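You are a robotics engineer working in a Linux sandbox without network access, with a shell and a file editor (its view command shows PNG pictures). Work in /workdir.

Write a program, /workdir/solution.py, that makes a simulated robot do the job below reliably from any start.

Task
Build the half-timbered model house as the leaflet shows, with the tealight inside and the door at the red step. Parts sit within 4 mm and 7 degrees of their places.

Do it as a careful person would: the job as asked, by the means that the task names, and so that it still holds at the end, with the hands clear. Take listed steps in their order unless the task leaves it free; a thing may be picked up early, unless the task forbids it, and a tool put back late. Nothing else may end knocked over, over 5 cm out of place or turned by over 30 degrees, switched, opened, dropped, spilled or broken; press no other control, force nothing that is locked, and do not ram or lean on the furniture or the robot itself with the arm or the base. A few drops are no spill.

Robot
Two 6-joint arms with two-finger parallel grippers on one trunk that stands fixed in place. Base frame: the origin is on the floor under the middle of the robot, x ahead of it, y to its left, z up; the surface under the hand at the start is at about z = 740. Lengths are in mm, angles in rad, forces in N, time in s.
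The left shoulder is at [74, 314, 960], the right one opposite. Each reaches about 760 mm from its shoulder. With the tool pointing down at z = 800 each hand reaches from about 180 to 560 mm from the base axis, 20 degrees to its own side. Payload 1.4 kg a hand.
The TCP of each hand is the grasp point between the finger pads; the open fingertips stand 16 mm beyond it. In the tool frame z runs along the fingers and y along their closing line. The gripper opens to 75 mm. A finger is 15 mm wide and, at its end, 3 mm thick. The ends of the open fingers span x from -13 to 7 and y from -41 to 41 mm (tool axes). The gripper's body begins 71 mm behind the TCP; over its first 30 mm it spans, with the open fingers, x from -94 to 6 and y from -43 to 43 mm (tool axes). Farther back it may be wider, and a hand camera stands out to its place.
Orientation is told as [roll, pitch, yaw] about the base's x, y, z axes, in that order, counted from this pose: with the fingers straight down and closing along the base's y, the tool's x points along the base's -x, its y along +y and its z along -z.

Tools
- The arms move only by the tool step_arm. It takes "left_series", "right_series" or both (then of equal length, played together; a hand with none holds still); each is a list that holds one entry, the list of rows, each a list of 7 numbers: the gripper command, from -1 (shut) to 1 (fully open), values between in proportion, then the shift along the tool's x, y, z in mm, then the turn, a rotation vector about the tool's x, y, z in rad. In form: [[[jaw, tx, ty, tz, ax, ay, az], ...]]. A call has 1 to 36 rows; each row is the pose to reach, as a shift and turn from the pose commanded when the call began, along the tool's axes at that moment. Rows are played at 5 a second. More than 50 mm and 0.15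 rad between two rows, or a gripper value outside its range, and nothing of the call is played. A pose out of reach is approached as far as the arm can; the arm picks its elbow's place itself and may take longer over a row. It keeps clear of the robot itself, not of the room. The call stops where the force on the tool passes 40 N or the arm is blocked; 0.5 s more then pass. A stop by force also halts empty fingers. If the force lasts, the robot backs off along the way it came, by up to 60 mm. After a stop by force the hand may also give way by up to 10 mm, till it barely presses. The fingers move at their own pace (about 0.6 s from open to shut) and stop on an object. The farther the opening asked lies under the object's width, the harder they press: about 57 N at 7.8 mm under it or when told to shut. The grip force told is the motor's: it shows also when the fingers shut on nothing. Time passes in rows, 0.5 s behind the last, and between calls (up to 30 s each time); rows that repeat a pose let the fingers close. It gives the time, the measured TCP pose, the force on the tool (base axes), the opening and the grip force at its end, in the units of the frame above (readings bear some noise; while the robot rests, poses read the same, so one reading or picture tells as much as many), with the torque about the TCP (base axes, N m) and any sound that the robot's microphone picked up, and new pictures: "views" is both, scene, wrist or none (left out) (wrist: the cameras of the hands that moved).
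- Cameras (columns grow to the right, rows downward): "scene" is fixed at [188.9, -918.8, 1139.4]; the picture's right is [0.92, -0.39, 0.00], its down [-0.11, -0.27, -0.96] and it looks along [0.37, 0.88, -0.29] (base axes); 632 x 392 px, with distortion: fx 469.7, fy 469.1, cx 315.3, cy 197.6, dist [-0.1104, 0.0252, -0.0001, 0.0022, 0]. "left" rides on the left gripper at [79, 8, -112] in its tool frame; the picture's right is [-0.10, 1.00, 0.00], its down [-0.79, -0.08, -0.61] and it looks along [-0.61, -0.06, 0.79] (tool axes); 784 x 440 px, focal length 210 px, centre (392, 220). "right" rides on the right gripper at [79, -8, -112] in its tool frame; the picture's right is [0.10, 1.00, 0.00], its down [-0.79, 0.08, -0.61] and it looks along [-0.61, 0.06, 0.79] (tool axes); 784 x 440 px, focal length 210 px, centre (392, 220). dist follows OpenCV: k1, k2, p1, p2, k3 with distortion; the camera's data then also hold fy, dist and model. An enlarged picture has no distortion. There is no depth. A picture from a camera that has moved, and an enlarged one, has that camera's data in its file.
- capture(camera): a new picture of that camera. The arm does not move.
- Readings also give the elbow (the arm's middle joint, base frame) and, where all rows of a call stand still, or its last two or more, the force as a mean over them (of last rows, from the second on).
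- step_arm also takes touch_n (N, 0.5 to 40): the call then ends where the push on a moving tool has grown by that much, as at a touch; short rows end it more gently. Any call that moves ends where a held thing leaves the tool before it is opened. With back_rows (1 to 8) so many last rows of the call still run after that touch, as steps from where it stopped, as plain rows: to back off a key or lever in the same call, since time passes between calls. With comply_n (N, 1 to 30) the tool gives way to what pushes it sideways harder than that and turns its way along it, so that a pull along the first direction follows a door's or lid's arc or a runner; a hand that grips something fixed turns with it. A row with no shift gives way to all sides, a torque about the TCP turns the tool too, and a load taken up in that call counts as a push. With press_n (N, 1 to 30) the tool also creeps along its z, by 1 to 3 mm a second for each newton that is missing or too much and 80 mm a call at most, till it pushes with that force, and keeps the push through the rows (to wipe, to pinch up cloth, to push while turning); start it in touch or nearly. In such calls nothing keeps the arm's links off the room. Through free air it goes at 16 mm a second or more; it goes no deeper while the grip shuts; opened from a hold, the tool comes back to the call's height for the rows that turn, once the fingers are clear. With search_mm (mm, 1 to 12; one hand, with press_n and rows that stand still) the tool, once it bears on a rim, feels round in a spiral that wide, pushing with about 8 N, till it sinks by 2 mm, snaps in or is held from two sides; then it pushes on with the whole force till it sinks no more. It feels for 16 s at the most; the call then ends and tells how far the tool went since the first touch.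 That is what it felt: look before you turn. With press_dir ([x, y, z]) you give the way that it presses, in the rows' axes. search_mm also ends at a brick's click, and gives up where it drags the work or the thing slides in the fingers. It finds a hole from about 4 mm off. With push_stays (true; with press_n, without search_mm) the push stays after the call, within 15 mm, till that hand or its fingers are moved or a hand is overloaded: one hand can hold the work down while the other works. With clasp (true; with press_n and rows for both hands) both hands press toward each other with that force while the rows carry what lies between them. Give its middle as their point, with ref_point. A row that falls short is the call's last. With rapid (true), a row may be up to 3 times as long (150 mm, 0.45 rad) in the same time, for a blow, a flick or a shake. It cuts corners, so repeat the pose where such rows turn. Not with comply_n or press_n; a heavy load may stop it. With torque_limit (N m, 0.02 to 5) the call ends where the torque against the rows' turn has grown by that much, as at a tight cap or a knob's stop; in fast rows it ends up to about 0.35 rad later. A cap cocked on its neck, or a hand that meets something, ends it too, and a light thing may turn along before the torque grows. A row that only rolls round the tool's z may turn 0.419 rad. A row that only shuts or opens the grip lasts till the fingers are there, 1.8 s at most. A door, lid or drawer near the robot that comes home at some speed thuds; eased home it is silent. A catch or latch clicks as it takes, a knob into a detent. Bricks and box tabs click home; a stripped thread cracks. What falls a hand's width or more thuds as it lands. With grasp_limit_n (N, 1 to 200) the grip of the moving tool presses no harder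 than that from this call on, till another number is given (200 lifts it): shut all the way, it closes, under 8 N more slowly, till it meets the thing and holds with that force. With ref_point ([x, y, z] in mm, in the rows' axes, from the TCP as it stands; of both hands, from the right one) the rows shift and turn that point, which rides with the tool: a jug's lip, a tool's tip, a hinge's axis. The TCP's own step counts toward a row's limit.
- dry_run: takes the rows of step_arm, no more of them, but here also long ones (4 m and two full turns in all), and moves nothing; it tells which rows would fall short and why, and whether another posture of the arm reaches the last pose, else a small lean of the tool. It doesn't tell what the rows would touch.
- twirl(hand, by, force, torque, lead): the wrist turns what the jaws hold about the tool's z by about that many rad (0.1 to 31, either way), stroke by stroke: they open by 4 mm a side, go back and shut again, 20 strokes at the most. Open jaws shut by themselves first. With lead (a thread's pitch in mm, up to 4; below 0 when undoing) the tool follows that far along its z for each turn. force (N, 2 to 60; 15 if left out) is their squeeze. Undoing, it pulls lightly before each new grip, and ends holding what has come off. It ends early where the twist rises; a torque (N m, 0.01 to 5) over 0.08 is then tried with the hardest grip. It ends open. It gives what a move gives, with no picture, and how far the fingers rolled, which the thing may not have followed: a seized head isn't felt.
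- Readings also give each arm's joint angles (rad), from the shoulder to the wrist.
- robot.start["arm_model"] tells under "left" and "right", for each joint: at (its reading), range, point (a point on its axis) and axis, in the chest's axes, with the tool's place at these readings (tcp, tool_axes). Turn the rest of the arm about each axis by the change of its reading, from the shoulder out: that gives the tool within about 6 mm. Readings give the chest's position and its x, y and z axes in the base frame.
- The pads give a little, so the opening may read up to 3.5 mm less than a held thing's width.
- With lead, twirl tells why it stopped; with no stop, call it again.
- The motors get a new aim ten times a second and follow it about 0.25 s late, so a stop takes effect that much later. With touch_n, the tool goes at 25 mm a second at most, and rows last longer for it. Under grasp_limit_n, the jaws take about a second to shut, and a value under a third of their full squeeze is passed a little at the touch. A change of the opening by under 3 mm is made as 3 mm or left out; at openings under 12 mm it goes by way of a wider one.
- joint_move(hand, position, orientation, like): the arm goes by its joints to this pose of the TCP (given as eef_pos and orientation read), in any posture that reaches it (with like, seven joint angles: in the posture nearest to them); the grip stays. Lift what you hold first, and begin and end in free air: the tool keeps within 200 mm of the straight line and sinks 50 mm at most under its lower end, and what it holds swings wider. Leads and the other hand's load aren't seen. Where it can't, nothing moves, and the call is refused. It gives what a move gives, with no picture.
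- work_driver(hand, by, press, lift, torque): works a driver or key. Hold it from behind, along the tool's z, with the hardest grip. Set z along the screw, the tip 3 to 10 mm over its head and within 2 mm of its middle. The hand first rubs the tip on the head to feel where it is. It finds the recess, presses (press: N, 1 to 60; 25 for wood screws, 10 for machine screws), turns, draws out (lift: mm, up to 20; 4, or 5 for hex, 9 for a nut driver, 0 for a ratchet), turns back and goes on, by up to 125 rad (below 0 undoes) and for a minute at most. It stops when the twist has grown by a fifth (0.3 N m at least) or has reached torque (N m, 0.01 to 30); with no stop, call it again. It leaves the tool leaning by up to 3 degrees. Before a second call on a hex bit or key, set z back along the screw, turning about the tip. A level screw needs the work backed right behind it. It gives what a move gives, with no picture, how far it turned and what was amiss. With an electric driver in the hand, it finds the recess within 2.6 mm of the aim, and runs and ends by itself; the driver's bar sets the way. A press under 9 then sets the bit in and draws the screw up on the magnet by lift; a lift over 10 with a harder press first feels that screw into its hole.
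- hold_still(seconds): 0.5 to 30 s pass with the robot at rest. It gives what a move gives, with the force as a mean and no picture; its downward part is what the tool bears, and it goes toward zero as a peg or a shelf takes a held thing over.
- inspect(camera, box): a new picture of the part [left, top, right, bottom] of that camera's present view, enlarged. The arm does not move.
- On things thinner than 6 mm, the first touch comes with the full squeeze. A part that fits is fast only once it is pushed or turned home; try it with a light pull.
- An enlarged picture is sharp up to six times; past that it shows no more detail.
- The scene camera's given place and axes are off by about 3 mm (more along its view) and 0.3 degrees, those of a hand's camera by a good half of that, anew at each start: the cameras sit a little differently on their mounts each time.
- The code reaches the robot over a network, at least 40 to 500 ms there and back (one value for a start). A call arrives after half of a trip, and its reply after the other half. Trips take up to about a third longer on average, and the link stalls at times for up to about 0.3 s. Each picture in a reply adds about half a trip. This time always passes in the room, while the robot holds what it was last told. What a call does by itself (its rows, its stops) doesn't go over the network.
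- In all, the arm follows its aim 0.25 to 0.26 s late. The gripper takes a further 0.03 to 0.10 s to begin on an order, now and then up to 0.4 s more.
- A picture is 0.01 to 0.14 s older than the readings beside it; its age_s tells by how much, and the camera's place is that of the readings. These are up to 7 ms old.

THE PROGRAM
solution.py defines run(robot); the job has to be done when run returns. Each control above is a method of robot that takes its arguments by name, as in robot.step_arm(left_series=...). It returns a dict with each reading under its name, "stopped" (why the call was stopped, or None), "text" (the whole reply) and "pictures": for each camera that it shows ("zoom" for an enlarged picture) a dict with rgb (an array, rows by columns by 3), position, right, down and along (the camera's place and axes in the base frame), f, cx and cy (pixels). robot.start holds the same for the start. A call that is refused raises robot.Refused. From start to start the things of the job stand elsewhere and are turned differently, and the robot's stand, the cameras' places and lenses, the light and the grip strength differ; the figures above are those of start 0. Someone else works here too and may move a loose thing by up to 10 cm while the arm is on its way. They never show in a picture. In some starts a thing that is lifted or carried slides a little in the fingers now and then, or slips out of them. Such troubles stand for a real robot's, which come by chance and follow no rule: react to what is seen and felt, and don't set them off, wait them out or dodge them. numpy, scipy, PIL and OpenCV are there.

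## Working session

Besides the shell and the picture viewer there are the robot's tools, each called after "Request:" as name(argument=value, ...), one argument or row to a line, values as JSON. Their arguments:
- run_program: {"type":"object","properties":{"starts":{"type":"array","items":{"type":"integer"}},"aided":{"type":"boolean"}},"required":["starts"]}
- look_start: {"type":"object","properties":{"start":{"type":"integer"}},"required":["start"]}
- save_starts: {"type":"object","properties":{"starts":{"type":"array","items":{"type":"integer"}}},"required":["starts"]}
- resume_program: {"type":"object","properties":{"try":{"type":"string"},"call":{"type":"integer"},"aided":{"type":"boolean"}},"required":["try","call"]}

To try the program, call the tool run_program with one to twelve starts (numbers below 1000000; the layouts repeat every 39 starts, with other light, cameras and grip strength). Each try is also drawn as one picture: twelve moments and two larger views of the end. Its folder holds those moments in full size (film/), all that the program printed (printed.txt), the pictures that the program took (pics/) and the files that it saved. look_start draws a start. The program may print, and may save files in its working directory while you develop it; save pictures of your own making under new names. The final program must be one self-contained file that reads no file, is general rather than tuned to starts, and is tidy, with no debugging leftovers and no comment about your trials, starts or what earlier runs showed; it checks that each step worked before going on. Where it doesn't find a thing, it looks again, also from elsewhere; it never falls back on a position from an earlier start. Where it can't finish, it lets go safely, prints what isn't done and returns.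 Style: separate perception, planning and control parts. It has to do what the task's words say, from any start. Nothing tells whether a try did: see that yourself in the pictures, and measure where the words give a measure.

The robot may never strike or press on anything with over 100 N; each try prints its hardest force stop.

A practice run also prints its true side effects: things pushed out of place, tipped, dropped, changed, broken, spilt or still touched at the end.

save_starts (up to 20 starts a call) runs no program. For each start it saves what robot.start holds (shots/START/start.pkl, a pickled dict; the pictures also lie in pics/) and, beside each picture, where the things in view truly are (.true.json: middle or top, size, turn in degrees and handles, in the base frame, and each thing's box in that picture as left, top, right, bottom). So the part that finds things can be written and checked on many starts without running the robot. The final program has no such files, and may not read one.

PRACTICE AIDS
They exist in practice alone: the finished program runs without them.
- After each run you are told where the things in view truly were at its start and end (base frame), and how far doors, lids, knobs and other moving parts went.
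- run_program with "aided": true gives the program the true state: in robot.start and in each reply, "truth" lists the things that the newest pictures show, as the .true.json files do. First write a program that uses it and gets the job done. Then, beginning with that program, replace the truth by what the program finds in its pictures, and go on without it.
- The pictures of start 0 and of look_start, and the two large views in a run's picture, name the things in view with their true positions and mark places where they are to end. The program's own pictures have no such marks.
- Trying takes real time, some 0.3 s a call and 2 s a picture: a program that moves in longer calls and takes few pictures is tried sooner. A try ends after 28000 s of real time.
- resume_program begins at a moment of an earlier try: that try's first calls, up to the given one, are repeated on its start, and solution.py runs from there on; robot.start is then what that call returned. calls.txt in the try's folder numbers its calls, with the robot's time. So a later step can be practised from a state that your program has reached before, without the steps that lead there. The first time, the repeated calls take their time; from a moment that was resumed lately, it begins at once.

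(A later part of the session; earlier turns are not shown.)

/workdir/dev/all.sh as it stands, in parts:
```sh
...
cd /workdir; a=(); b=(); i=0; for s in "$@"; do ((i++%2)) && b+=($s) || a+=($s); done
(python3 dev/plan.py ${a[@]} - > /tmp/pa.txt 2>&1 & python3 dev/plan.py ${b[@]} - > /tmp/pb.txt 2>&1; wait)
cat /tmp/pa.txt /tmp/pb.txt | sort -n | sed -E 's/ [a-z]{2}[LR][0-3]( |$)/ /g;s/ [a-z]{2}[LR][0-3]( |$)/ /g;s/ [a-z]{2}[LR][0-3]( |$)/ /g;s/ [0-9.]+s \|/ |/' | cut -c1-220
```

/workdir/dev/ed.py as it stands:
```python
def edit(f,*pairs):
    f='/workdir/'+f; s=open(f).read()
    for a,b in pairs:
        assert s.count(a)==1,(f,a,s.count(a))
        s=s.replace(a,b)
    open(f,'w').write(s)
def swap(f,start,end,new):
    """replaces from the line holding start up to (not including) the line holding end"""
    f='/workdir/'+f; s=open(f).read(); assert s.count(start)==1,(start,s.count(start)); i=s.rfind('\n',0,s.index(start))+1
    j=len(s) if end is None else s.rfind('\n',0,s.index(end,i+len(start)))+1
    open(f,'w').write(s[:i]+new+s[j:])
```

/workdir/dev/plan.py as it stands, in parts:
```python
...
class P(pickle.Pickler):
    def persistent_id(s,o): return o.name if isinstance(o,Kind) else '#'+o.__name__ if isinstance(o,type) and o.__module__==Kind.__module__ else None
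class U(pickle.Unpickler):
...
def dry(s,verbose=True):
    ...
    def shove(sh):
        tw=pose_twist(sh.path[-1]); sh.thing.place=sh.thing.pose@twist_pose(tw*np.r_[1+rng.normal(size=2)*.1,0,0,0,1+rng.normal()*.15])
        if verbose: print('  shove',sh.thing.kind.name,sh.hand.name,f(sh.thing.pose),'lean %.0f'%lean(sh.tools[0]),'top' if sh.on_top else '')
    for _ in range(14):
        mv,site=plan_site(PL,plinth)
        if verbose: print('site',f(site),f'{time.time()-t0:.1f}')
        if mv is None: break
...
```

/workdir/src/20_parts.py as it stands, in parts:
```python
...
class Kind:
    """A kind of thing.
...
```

```bash
cd /workdir && python3 - <<'E'
exec(open('dev/ed.py').read())
edit('dev/plan.py',("                    if verbose:\n                        for t in things:\n","                    if verbose:\n                        P(open(f'/tmp/fail{s}.pkl','wb')).dump((W,G,[PL.waiting[h] for h in W.hands],W.things.index(things[0]),goals[0].place))\n                        for t in things:\n"))
edit('dev/plan.py',("def persistent_id(s,o): return o.name if isinstance(o,Kind) else None","def persistent_id(s,o): return o.name if isinstance(o,Kind) else '#'+o.__name__ if isinstance(o,type) and o.__module__==Kind.__module__ else None"))
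E
for s in 3 4 9 20 21; do echo $s; done | xargs -P2 -n1 sh -c 'python3 dev/plan.py $0 2>&1 | grep "FAIL\|shove [rgt]\|^roof\|Error" | sed "s/^/$0/;s/np.float64//g" > /tmp/f$0.txt'; for s in 3 4 9 20 21; do cut -c1-190 /tmp/f$s.txt; done
```

```text
3roof half     right (603,-250,-84)    -> (289,69,-64)       cost 0.2+0.3 lean 20/65 slack 0 routes 3,3 dip 0,0 0.2s 
3  shove roof half left (724,286,-148) lean 20 
3  shove roof half left (686,326,-128) lean 50 top
3  FAIL roof half (686,326,-128) left rough 12 approach 8 good [(66, (2.1)), (67, (1.5)), (68, (1.3)), (69, (2.1)), (108, (2.4)), (109, (2.1))] set 37 21 [0, 1, 2, 42, 43, 44, 45, 46] 
3  FAIL roof half (686,326,-128) right rough 0 approach 0 good [] set 3 3 [0, 42, 84] 
33: (420,5,-83)->(326,86,-64) lrl 14s | teL3 coL0 coL0 coL0 coL0 waL0 waL0 plL1 plL1 brL0 brL1 wiL1 doL1 tiR0 gaR1 gaR1 riL2 roR1 ro-shove ro-top **roof half ['(686,326,-128)']** chR2 40s
4  FAIL tealight (635,147,-76) left rough 22 approach 0 good [] set 80 54 [29, 30, 31, 32, 33, 71, 72, 73] 
4  FAIL tealight (635,147,-76) right rough 0 approach 0 good [] set 80 58 [10, 11, 12, 29, 30, 31, 32, 52] 
4  shove gable right (748,-353,-139) lean 50 
4roof half     right (619,-287,89)     -> (280,75,-94)       cost 0.5+0.2 lean 20/25 slack 0 routes 3,4 dip 0,0 0.7s 
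4roof half     left  (711,310,87)      -> (359,68,85)        cost 1.2+0.4 lean 45/0 slack 0 routes 3,3 dip 45,0 0.6s 
44: (456,-27,-85)->(320,72,-94) rrl 15s | **tealight ['(635,147,-76)']** coL0 coL0 coL0 coL0 waL0 waL0 plL1 plL1 brL1 brL1 wiL1 doL1 tiR0 gaR1 ga-shove gaR5~15 riR2 roR1 roL2!45 chR1 26s
9  FAIL gable (727,-109,178) left rough 0 approach 0 good [] set 80 80 [0, 1, 2, 3, 4, 5, 6, 7] 
9  FAIL gable (727,-109,178) right rough 5 approach 4 good [] set 74 74 [21, 22, 23, 24, 25, 26, 27, 28] 
9roof half     right (635,-134,-83)    -> (382,64,-13)       cost 0.8+0.3 lean 30/75 slack 0 routes 3,4 dip 0,0 0.2s 
9roof half     left  (688,393,88)      -> (401,141,165)      cost 1.1+0.1 lean 40/5 slack 0 routes 2,2 dip 0,0 0.2s 
20roof half     right (695,-329,-86)    -> (339,-2,-3)        cost 1.0+1.6 lean 40/85 slack 0 routes 3,3 dip 0,0 0.2s 
20  FAIL roof half (705,162,-98) left rough 12 approach 7 good [(68, (1.2)), (69, (1.9)), (109, (2.7)), (110, (1.8)), (111, (2.5))] set 63 47 [8, 9, 10, 11, 12, 29, 30, 31] 
20  FAIL roof half (705,162,-98) right rough 0 approach 0 good [] set 8 8 [0, 1, 2, 42, 43, 44, 84, 85] 
21roof half     right (597,-166,177)    -> (251,85,-91)       cost 2.5+0.6 lean 45/0 slack 0 routes 4,3 dip 0,0 0.3s 
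21  shove roof half left (628,285,-39) lean 50 
21  FAIL roof half (628,285,-39) left rough 30 approach 21 good [(12, (3.3)), (29, (4.1)), (54, (3.7)), (55, (3.6)), (56, (4.4)), (57, (5.1))] set 21 21 [0, 1, 2, 42, 43, 44, 45, 46] 
21  FAIL roof half (628,285,-39) right rough 0 approach 0 good [] set 15 8 [0, 1, 42, 43, 84, 85] 
```

```bash
cd /workdir && ls && wc -l src/*.py dev/*.py
```

```text
__pycache__
build.sh
cache
dev
mock
mont.py
pics
runs
shots
solution.py
src
start0
v
    16 src/00_head.py
   268 src/10_geometry.py
   230 src/20_parts.py
    99 src/25_arm.py
   203 src/30_vision.py
   148 src/35_search.py
   197 src/40_world.py
   156 src/45_sight.py
    65 src/47_ground.py
   145 src/50_room.py
   347 src/55_plan.py
   154 src/56_shove.py
   101 src/57_site.py
   147 src/60_control.py
   273 src/70_skills.py
    45 src/80_job.py
    58 dev/ba.py
    34 dev/base0.py
    93 dev/base1.py
     7 dev/calls.py
    11 dev/ed.py
    19 dev/exp_far.py
     5 dev/first.py
   207 dev/geometry_old.py
    76 dev/hook.py
    29 dev/kin0.py
     8 dev/lenient.py
    67 dev/lib.py
    98 dev/mock.py
    67 dev/models.py
     9 dev/multi.py
    17 dev/new.py
    70 dev/plan.py
    18 dev/snap.py
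     9 dev/stat.py
    44 dev/surv.py
   201 dev/vision_old.py
  3741 total
```

```bash
cd /workdir && cat src/00_head.py src/10_geometry.py src/20_parts.py
```

```text
"""Builds the half-timbered model house with two camera-guided arms."""

import os

os.environ.setdefault("OPENBLAS_NUM_THREADS", "1")

import contextlib
import functools
import itertools

import cv2
import numpy as np
from scipy.optimize import linear_sum_assignment
from scipy.sparse.csgraph import dijkstra
from scipy.spatial.transform import Rotation

# ======================================================================
# Geometry: poses are 4 x 4 matrices, lengths mm, angles rad
# ======================================================================

DEG = np.pi / 180
UP = np.array([0.0, 0.0, 1.0])


def rot_about(axis, angle):
    i, j = (axis + 1) % 3, (axis + 2) % 3
    out = np.zeros(np.shape(angle) + (3, 3))
    out[..., axis, axis] = 1
    out[..., i, i] = out[..., j, j] = np.cos(angle)
    out[..., j, i] = np.sin(angle)
    out[..., i, j] = -out[..., j, i]
    return out


rot_x, rot_y, rot_z = (functools.partial(rot_about, axis) for axis in range(3))


def rot_exp(vector):
    return cv2.Rodrigues(np.array(vector, float))[0]


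def rot_log(matrix):
    return Rotation.from_matrix(matrix).as_rotvec()


def pose(position=(0, 0, 0), rotation=np.eye(3)):
    """One pose, or a stack of them; most functions here take either."""
    out = np.zeros(np.broadcast_shapes(np.shape(position)[:-1], rotation.shape[:-2]) + (4, 4))
    out[..., :3, :3], out[..., :3, 3], out[..., 3, 3] = rotation, position, 1
    return out


def flat_pose(x, y, z, yaw):
    return pose((x, y, z), rot_z(yaw))


def inverse(t):
    back = np.swapaxes(t[..., :3, :3], -1, -2)
    return pose(-(back @ t[..., :3, 3:])[..., 0], back)


def apply(t, points):
    moved = np.asarray(points, float) @ np.swapaxes(t[..., :3, :3], -1, -2)
    return moved + (t[..., None, :3, 3] if np.ndim(points) > 1 else t[..., :3, 3])


def shifted(t, offset):
    return pose(t[..., :3, 3] + offset, t[..., :3, :3])


def turned_about(t, point, rotation):
    return pose(point, rotation) @ shifted(t, -np.asarray(point))


def twist_pose(twist):
    """The pose of a small motion given as shift and rotation vector."""
    return pose(twist[:3], rot_exp(twist[3:]))


def pose_twist(t):
    return np.r_[t[:3, 3], rot_log(t[:3, :3])]


def blend(a, b, share):
    turn = rot_exp(share * rot_log(a[:3, :3].T @ b[:3, :3]))
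    return pose(a[:3, 3] + share * (b[:3, 3] - a[:3, 3]), a[:3, :3] @ turn)


def gap(a, b):
    """Distance and angle between two poses."""
    cos = (np.trace(a[:3, :3].T @ b[:3, :3]) - 1) / 2
    return np.linalg.norm(a[:3, 3] - b[:3, 3]), np.arccos(np.clip(cos, -1, 1))


def skew(v):
    return np.array([[0, -v[2], v[1]], [v[2], 0, -v[0]], [-v[1], v[0], 0]])


def adjoint(t):
    """Takes a twist in the frame t to the frame that t is given in."""
    out = np.zeros((6, 6))
    out[:3, :3] = out[3:, 3:] = t[:3, :3]
    out[:3, 3:] = skew(t[:3, 3]) @ t[:3, :3]
    return out


def yaw_of(t):
    return np.arctan2(t[1, 0] - t[0, 1], t[0, 0] + t[1, 1])


def wrap(angle, period=2 * np.pi):
    return (angle + period / 2) % period - period / 2


def unit(v):
    return v / np.maximum(np.linalg.norm(v, axis=-1, keepdims=True), 1e-12)


def spread(*deviations):
    """A diagonal covariance."""
    return np.diag(np.square(np.hstack(deviations).astype(float)))


class Solid:
    """A convex body spanned between two outlines with equally many corners."""

    def __init__(self, lower, upper, colour):
        n = len(lower)
        self.corners = np.vstack([lower, upper]).astype(float)
        self.colour = colour
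        faces = [list(range(n)), list(range(n, 2 * n))]
        faces += [[i, (i + 1) % n, n + (i + 1) % n, n + i] for i in range(n)]
        middle = self.corners.mean(0)
        planes, self.faces = [], faces
        for face in faces:
            ring = self.corners[face] - self.corners[face].mean(0)
            normal = unit(np.cross(ring, np.roll(ring, -1, 0)).sum(0))
            normal *= np.sign(normal @ (self.corners[face].mean(0) - middle))
            planes.append(np.r_[normal, (self.corners[face] @ normal).max()])
        self.planes = np.array(planes)
        self.edges = []  # two corners and the two faces that meet there
        for i in range(n):
            j = (i + 1) % n
            self.edges += [(i, j, 0, 2 + i), (n + i, n + j, 1, 2 + i), (j, n + j, 2 + i, 2 + j)]


def prism(outline, low, high, colour, axis=2):
    """An outline in the other two axes, drawn out along one axis."""
    outline = np.array(outline, float)
    return Solid(np.insert(outline, axis, low, 1), np.insert(outline, axis, high, 1), colour)


def rectangle(x0, x1, y0, y1):
    return [(x0, y0), (x1, y0), (x1, y1), (x0, y1)]


def circle(radius, x=0.0, y=0.0, sides=16):
    angles = np.arange(sides) * 2 * np.pi / sides
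    radius = radius * (1 + (np.pi / sides) ** 2 / 3)
    return np.c_[x + radius * np.cos(angles), y + radius * np.sin(angles)]


def block(x0, x1, y0, y1, z0, z1, colour):
    return prism(rectangle(x0, x1, y0, y1), z0, z1, colour)


def taper(lower, upper, z0, z1, colour):
    return Solid(np.insert(np.array(lower, float), 2, z0, 1),
                 np.insert(np.array(upper, float), 2, z1, 1), colour)


class Shape:
    """A union of solids, with points along the edges that a camera can see on it."""

    def __init__(self, solids, round_about_z=False):
        self.solids, self.round_about_z = solids, round_about_z
        self.planes = np.vstack([s.planes for s in solids])
        counts = [len(s.planes) for s in solids]
        self.first = np.r_[0, np.cumsum(counts)[:-1]]
        self.colours = np.array([s.colour for s in solids])
        self.corners = np.vstack([s.corners for s in solids])
        self.low, self.high = self.corners.min(0), self.corners.max(0)
        self.middle = (self.low + self.high) / 2
        self.radius = np.linalg.norm(self.corners - self.middle, axis=1).max()

    def depths(self, points):
        """How far each point lies outside each solid (a lower bound; below 0 inside)."""
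        heights = points @ self.planes[:, :3].T - self.planes[:, 3]
        return np.maximum.reduceat(heights, self.first, axis=1)

    def cast(self, origin, rays):
        """Where rays first meet the shape, in ray lengths, and the colour there."""
        slope = (rays @ self.planes[:, :3].T).astype(np.float32)
        slope[np.abs(slope) < 1e-9] = 1e-9
        reach = (self.planes[:, 3] - self.planes[:, :3] @ origin).astype(np.float32) / slope
        enter = np.maximum.reduceat(np.where(slope < 0, reach, -np.inf), self.first, axis=1)
        leave = np.minimum.reduceat(np.where(slope > 0, reach, np.inf), self.first, axis=1)
        enter[(enter > leave) | (enter < 0)] = np.inf
        nearest = enter.argmin(1)
        return enter[np.arange(len(rays)), nearest], self.colours[nearest]

    def outline(self):
        """Edge points: place, direction, the normals beside them and the length that each stands for."""
        rows = []
        for solid in self.solids:
            for a, b, left, right in solid.edges:
                span = solid.corners[b] - solid.corners[a]
                length = np.linalg.norm(span)
                if length < 0.5:
                    continue
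                count = max(1, int(length / 0.8))
                points = solid.corners[a] + np.outer((np.arange(count) + 0.5) / count, span)
                same = np.r_[span / length, solid.planes[left, :3], solid.planes[right, :3], length / count]
                rows.append(np.c_[points, np.tile(same, (count, 1))])
        rows = np.vstack(rows)
        across = np.cross(rows[:, 3:6], rows[:, 6:9])
        buried = np.ones(len(rows), bool)
        for angle in (np.arange(8) + 0.5) * np.pi / 4:
            probe = rows[:, :3] + 0.2 * (np.cos(angle) * rows[:, 6:9] + np.sin(angle) * across)
            buried &= self.depths(probe).min(1) < 0
        rows = rows[~buried]
        _, single = np.unique(np.round(rows[:, :3] / 0.25 + 0.137), axis=0, return_index=True)
        return rows[np.sort(single)]

    def probes(self):
        """Points along the edges, close enough together to find where two shapes meet."""
        points = [np.linspace(s.corners[a], s.corners[b], int(np.linalg.norm(s.corners[a] - s.corners[b]) / 7) + 2)
                  for s in self.solids for a, b, _, _ in s.edges]
        points = np.unique(np.round(np.vstack(points), 1), axis=0)
        return points[self.depths(points).min(1) > -0.5]

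    def skin(self):
        """Points strewn over the surface: place, normal, colour and the area that each stands for."""
        rng, rows = np.random.default_rng(0), []
        for solid in self.solids:
            for face, plane in zip(solid.faces, solid.planes):
                first, *rest = solid.corners[face]
                for b, c in zip(rest, rest[1:]):
                    area = np.linalg.norm(np.cross(b - first, c - first)) / 2
                    count = int(area / 25) + 1
                    points = rng.dirichlet([1, 1, 1], count) @ np.array([first, b, c])
                    rows.append(np.c_[points, np.tile(np.r_[plane[:3], solid.colour, area / count], (count, 1))])
        rows = np.vstack(rows)
        return rows[self.depths(rows[:, :3] + 0.005 * rows[:, 3:6]).min(1) > 0]

    def cover(self):
        """A few points that stand for the whole surface."""
        points = np.vstack([self.corners, self.probes, self.skin[:, :3]])
        return points[np.unique(np.floor(points / 16), axis=0, return_index=True)[1]]


class Group:
    """Shapes that are taken as one rigid body, each with its pose in the group's frame."""

    def __init__(self, members):
        self.members = members
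        self.round_about_z = all(shape.round_about_z for shape, _ in members)
        self.corners = np.vstack([apply(place, shape.corners) for shape, place in members])

    def posed(self, place):
        return [(shape, place @ inner) for shape, inner in self.members]

    def gather(self, name, vectors):
        """The members' rows of this name in the group's frame; the last column tells the member."""
        blocks = []
        for number, (shape, place) in enumerate(self.members):
            rows = getattr(shape, name).copy()
            for k in range(0, 3 * vectors + 3, 3):
                rows[:, k:k + 3] = rows[:, k:k + 3] @ place[:3, :3].T
            rows[:, :3] += place[:3, 3]
            blocks.append(np.c_[rows, np.full(len(rows), number)])
        return np.vstack(blocks)

    def outline(self):
        return self.gather("outline", 3)

    def skin(self):
        return self.gather("skin", 1)
# ======================================================================
# The kit: what each part looks like, where it can be held, where it goes
# ======================================================================

COLOURS = {
    "unknown": (0, 0, 0), "hand": (30, 30, 30), "table": (70, 86, 64), "wood": (150, 115, 76),
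    "stone": (82, 77, 71), "red": (108, 40, 31), "brass": (110, 78, 20), "dark": (14, 11, 9),
    "timber": (52, 37, 29), "plaster": (135, 130, 118), "brick": (104, 62, 45),
    "green": (40, 80, 55), "blue": (38, 67, 117), "yellow": (157, 137, 71),
}
(UNKNOWN, HAND, TABLE, WOOD, STONE, RED, BRASS, DARK, TIMBER, PLASTER, BRICK, GREEN, BLUE,
 YELLOW) = range(len(COLOURS))

TABLE_Z = 740.0
BOARD_Z = 24.0
FRAME_Z = BOARD_Z + 78.0
GABLE_Z = FRAME_Z + 15.0
RIDGE_Z = GABLE_Z + 66.0
CHIMNEY_Z = RIDGE_Z + 22.0
SOCKETS = [(x, y) for x in (-75, 0, 75) for y in (-45, 45)]
ROOT_HALF = np.sqrt(0.5)


class Kind:
    """A kind of thing.

    A hold is a pad point, the closing direction, the width and a cost. A shove is the point where
    a fingertip goes, the way that it pushes and the height of the wall that it meets (0: it lies on top).
    """

    def __init__(self, name, solids, hull=None, turns=1, holds=(), depth=0.0, stand=0.0, weight=0.2, shoves=()):
        self.name, self.weight, self.shoves = name, weight, shoves
        self.shape = Shape(solids, round_about_z=turns > 4)
        self.hull = self.shape if hull is None else Shape(hull)
        self.turns = [flat_pose(0, 0, 0, 2 * np.pi * k / turns) for k in range(turns)]
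        self.holds = holds
        self.depth = depth  # how far it is guided, along its own z, on the way into its place
        self.stand = stand  # height of its origin over the table when it stands upright


def bar(a, b, width):
    """The outline of a strip between two points."""
    a, b = np.array(a, float), np.array(b, float)
    side = unit(np.array([a[1] - b[1], b[0] - a[0]])) * width / 2
    return [a - side, b - side, b + side, a + side]


def shoves_around(half_x, half_y, along_x, along_y, floor, wall):
    """Shoves against the four walls of a rectangle."""
    return [each for s in (-1, 1) for each in
            [((x, s * half_y, floor), -s * np.pi / 2, wall) for x in along_x]
            + [((s * half_x, y, floor), (s + 1) * np.pi / 2, wall) for y in along_y]]


def shoves_on_top(points):
    return [(point, heading, 0) for point in points for heading in np.arange(12) * np.pi / 6]


def plinth_kind():
    hull = [block(-104.5, 104.5, -74.6, 74.6, 0, 12, STONE), block(-88, 88, -58, 58, 12, BOARD_Z, WOOD),
            block(-59.8, -15.2, -72.8, -58, 12, 20.5, RED)]
    outer, inner = circle(22.8, sides=14), circle(20, sides=14)
    ring = [prism([outer[k - 1], outer[k], inner[k], inner[k - 1]], BOARD_Z, 27.3, BRASS) for k in range(14)]
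    holes = [block(x - 6.45, x + 6.45, y - 6.45, y + 6.45, BOARD_Z - 0.3, BOARD_Z + 0.02, DARK)
             for x, y in SOCKETS]
    shoves = [(point, heading + askew, wall) for askew in (-0.2, 0.2)
              for point, heading, wall in shoves_around(88, 58, (-73, -40, 0, 40, 73), (-43, 0, 43), 12, 12)
              if not (point[1] == -58 and -70 < point[0] < -5)]
    return Kind("plinth", hull + ring + holes, hull + [prism(circle(23.1, sides=8), BOARD_Z, 28, BRASS)],
                weight=12.0, shoves=shoves)


def tealight_kind():
    body = prism(circle(19, sides=32), 0, 18.2, PLASTER)
    flame = [taper(circle(2.9, sides=10), circle(3.9, sides=10), 18.2, 22.5, BRASS),
             taper(circle(3.9, sides=10), circle(1.1, sides=10), 22.5, 32.5, BRASS)]
    hull = [prism(circle(18.8, sides=12), 0, 18.2, PLASTER), block(-3.5, 3.5, -3.5, 3.5, 18.2, 33, BRASS)]
    holds = [((0, 0, z), angle, 38, cost) for angle in np.arange(12) * np.pi / 12
             for z, cost in ((16.0, 0.0), (19.0, 0.6))]
    shoves = [((-19 * np.cos(angle), -19 * np.sin(angle), 2), angle, 16) for angle in np.arange(12) * np.pi / 6]
    return Kind("tealight", [body] + flame, hull, 12, holds, 3.0, shoves=shoves)


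def post_kind(name, peg, corner):
    if corner:
        body = [(-10, 6, -10, 6), (6, 10, -10, -3.6), (-10, -3.6, 6, 10), (3.6, 10, 3.6, 10)]
    else:
        body = [(-6, 6, -3.6, 3.6), (-10, 10, 3.6, 10), (-10, 10, -10, -3.6)]
    tenon = block(-5.8, 5.8, -5.8, 5.8, -11, 0, TIMBER)
    top = 78 + peg
    solids = [block(*sides, 0, 78, TIMBER) for sides in body] + [
        tenon, prism(circle(3.9, sides=12), 78, top - 2, WOOD),
        taper(circle(3.9, sides=12), circle(2.7, sides=12), top - 2, top, WOOD)]
    hull = [block(-10, 10, -10, 10, 0, 78, TIMBER), tenon, prism(circle(4, sides=6), 78, top, WOOD)]
    holds = [((0, 0, z), angle, 20, cost) for angle in (0, np.pi / 2) for z, cost in ((60, 0.0), (68, 0.2))]
    return Kind(name, solids, hull, 1 if corner else 2, holds, 11.0, 11.0)


def panel_kind(name, half, ground, prints):
    solids = [block(-half, half, -2.98, 2.98, 0, 77, WOOD), block(0.02 - half, half - 0.02, -3, 3, 0.02, 76.98, ground)]
    solids += [prism(outline, -3.01 - 0.01 * k, 3.01 + 0.01 * k, colour, 1)
               for k, (outline, colour) in enumerate(prints)]
    holds = [((x, 0, z), np.pi / 2, 6, abs(x) / 40 + cost) for x in (0, -8, 8, -15, 15)
             for z, cost in ((62, 0.0), (69, 0.4))]
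    return Kind(name, solids, [block(-half, half, -3, 3, 0, 77, ground)], 2, holds, 78.0)


def braces(half):
    return [(bar((-half * side, 2.5), (half * side, 74.5), 6.8), TIMBER) for side in (-1, 1)]


def frame_kind():
    beams = [block(-85, 85, 35, 55, 0, 14.8, TIMBER), block(-85, 85, -55, -35, 0, 14.8, TIMBER)]
    beams += [block(x - 10, x + 10, -35, 35, 0, 14.8, TIMBER) for x in (-75, 0, 75)]
    holes = [prism(circle(4.75, x, y, 12), 14.5, 14.82, DARK) for x, y in SOCKETS]
    holds = [((0, y, z), 0, 20, abs(y) / 20 + cost) for y in (0, -12, 12) for z, cost in ((11.5, 0.0), (14.5, 0.6))]
    shoves = shoves_around(85, 55, (-65, 0, 65), (-35, 35), 2, 13) + shoves_around(-65, -35, (-37, 37), (0,), 2, 13)
    return Kind("timber frame", beams + holes, beams, 2, holds, 25.0, weight=0.7, shoves=shoves)


def gable_kind():
    beam = block(-10, 10, -80, 80, 0, 12, TIMBER)
    wall = prism([(-70, 12), (70, 12), (16, 66), (-16, 66)], -4, 4, PLASTER, 0)
    extras, prints = [], [rectangle(-3.6, 3.6, 12, 65.98), rectangle(-40, 40, 34, 39.8)]
    for s in (-1, 1):
        extras.append(prism([(7.7 * s, 66), (16 * s, 66), (7.7 * s, 74.1)], -4, 4, TIMBER, 0))
        extras.append(prism([(70.7 * s, 12), (80 * s, 12), (76.3 * s, 17.6)], -6, 6, TIMBER, 0))
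        prints.append([(60.3 * s, 12), (69.9 * s, 12), (15.9 * s, 65.98), (6.3 * s, 65.98)])
    prints = [prism(outline, -4.02, 4.02, TIMBER, 0) for outline in prints]
    holds = [((0, y, z), 0, 8, cost) for y, z, cost in ((0, 50, 0.0), (0, 58, 0.3), (-20, 48, 0.9), (20, 48, 0.9))]
    shoves = shoves_around(10, 0, (), (-74, 74), 2, 16)
    return Kind("gable", [beam, wall] + extras + prints, [beam, wall] + extras, 2, holds, 10.0, weight=0.45, shoves=shoves)


def ridge_kind():
    hull = [block(-100, 100, -6.9, 6.9, 0, 22, TIMBER),
            taper(rectangle(-69, 69, -6.8, 6.8), rectangle(-70.4, 70.4, -6.8, 6.8), -6, 0, TIMBER),
            block(-3.8, 3.8, -3.8, 3.8, 22, 31.7, WOOD)]
    holds = [((0, 0, z), np.pi / 2, 13.8, cost) for z, cost in ((12, 0.0), (17, 0.3))]
    holds += [((x, 0, 15), np.pi / 2, 13.8, 1.6) for x in (-30, 30)]
    holds += [((0, 0, z), 0, 7.6, cost) for z, cost in ((32.5, 1.2), (34.5, 1.6))]
    return Kind("ridge beam", hull, hull, 2, holds, 8.1, 6.0, 0.45, shoves_around(0, 6.9, (-85, -50, 50, 85), (), -4, 26))


def roof_kind():
    def at(x, up, back=0.0):
        """A point of the dormer, up its front and back from it."""
        return x, -25.6 + ROOT_HALF * (up + back), 6 + ROOT_HALF * (up - back)

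    def pane(half, low, high, proud, colour):
        outline = rectangle(-half, half, low, high)
        return Solid([at(*p, -proud) for p in outline], [at(*p, 0.2) for p in outline], colour)

    front = [(-13.1, 29.5), (13.1, 29.5), (0, 41.6)]
    hull = [block(-100, 100, -42.95, 42.95, 0, 6, RED),
            prism([at(0, 0)[1:], at(0, 29.5)[1:], at(0, 29.5, 29.5)[1:]], -13.1, 13.1, PLASTER, 0),
            Solid([at(*p, 0.05) for p in front], [at(*p, p[1]) for p in front], RED)]
    hull += [block(x - 4, x + 4, -26, 26, -5, 0, WOOD) for x in (-65.5, 65.5)]
    prints = [Solid([at(*p) for p in front], [at(*p, 0.05) for p in front], PLASTER),
              pane(7.8, 7.7, 27.4, 0.02, TIMBER), pane(6.0, 9.5, 25.6, 0.04, YELLOW)]
    holds = [((0, -4.7, z), 0, 26.2, cost) for z, cost in ((16.5, 0.0), (19, 0.4), (21, 1.0))]
    shoves = shoves_around(100, 43, (-85, -50, 50, 85), (0,), -3, 9)
    shoves += shoves_on_top([(x, y, 6) for x in (-60, 60) for y in (-18, 18)])
    return Kind("roof half", hull + prints, hull, 1, holds, 7.5, 5.0, 0.7, shoves)


def chimney_kind():
    solids = [block(-11.8, 11.8, -11.8, 11.8, 0, 34.5, BRICK), block(-13.7, 13.7, -13.7, 13.7, 34.5, 37.5, STONE)]
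    holds = [((-aside * np.sin(angle), aside * np.cos(angle), z), angle, 27.4, cost) for angle in (0, np.pi / 2)
             for aside, z, cost in ((0, 31, 0.0), (0, 36, 0.3), (-9, 37, 1.0), (9, 37, 1.0))]
    return Kind("chimney", solids, solids, 4, holds, 9.7, shoves=shoves_around(12, 12, (-8, 8), (-8, 8), 2, 34))


PLINTH, TEALIGHT, FRAME = plinth_kind(), tealight_kind(), frame_kind()
GABLE, RIDGE, ROOF, CHIMNEY = gable_kind(), ridge_kind(), roof_kind(), chimney_kind()
CORNER_POST, WALL_POST = post_kind("corner post", 25, True), post_kind("wall post", 13, False)
PLASTER_PANEL = panel_kind("plaster panel", 30.9, PLASTER,
                           braces(28.5) + [(rectangle(-30.85, 30.85, 35.4, 41.6), TIMBER)])
BRICK_PANEL = panel_kind("brick panel", 38.45, BRICK, braces(36))
DOOR_PANEL = panel_kind("door panel", 30.9, PLASTER,
                        [(rectangle(-21, 21, 0.1, 66.7), TIMBER), (rectangle(-18, 18, 0.1, 63.4), GREEN)])
WINDOW_PANEL = panel_kind("window panel", 30.9, PLASTER,
                          [(rectangle(-24.7, 24.7, 25.5, 64), BLUE), (rectangle(-12.5, 12.5, 28.5, 61.5), YELLOW),
                           (rectangle(-30.85, 30.85, 20.5, 25.5), TIMBER)])
POST_RACK = Kind("post rack", [block(-75, 75, -48, 48, 0, 16.7, WOOD)])
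PANEL_RACK = Kind("panel rack", [block(-100, 100, -61, 61, 0, 16.7, WOOD)])
RACK_DEPTH = 13.0
LOPSIDED = (PLINTH, ROOF, POST_RACK)  # these look nearly the same when turned half round
TABLE_TOP = Shape([block(-3000, 3000, -3000, 3000, TABLE_Z - 30, TABLE_Z, TABLE)])

RACKED = {
    POST_RACK: [(kind, flat_pose(x, y, 17, yaw * DEG)) for kind, x, y, yaw in (
        (CORNER_POST, -52, 26, 0), (CORNER_POST, 0, 26, -90), (CORNER_POST, 52, 26, 0),
        (CORNER_POST, -52, -26, -90), (WALL_POST, 0, -26, 0), (WALL_POST, 52, -26, -90))],
    PANEL_RACK: [(kind, pose((x, y, 4))) for kind, x, y in (
        (DOOR_PANEL, -54, -46), (WINDOW_PANEL, 54, -46), (PLASTER_PANEL, -54, 0),
        (PLASTER_PANEL, 54, 0), (BRICK_PANEL, -54, 46), (BRICK_PANEL, 54, 46))],
}


def roof_seat(yaw):
    """A roof half lies on the gables' slopes with its eave against their stops."""
    eave = pose((0, -70.3, GABLE_Z + 11.7), rot_x(45 * DEG))
    return flat_pose(0, 0, 0, yaw) @ eave @ pose((0, 42.95, 0))


# The parts that a part rests on, and the points on them that decide where it goes.
CARRIERS = {
    GABLE: (FRAME, [(x, y, 15) for x, y in SOCKETS]),
    RIDGE: (GABLE, [(0, 0, 66)]),
    ROOF: (GABLE, [(0, 0, 45)]),
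    CHIMNEY: (RIDGE, [(-4, 0, 28), (4, 0, 28)]),
}
ENTRY_SHIFTS = {ROOF: (0.0, 2.2)}  # where the way in lies beside the place itself

# The leaflet's steps: the parts of each, with their places on the plinth.
LEAFLET = [
    [(TEALIGHT, pose((0, 0, BOARD_Z)))],
    [(CORNER_POST, flat_pose(x, y, BOARD_Z, yaw * DEG))
     for x, y, yaw in ((-75, -45, 0), (75, -45, 90), (75, 45, 180), (-75, 45, -90))],
    [(WALL_POST, pose((0, y, BOARD_Z))) for y in (-45, 45)],
    [(PLASTER_PANEL, pose((x, 45, BOARD_Z))) for x in (-37.5, 37.5)],
    [(BRICK_PANEL, flat_pose(x, 0, BOARD_Z, 90 * DEG)) for x in (-75, 75)],
    [(WINDOW_PANEL, pose((37.5, -45, BOARD_Z))), (DOOR_PANEL, pose((-37.5, -45, BOARD_Z)))],
    [(FRAME, pose((0, 0, FRAME_Z)))],
    [(GABLE, pose((x, 0, GABLE_Z))) for x in (-75, 75)],
    [(RIDGE, pose((0, 0, RIDGE_Z)))],
    [(ROOF, roof_seat(yaw)) for yaw in (0, np.pi)],
    [(CHIMNEY, pose((0, 0, CHIMNEY_Z)))],
]
```

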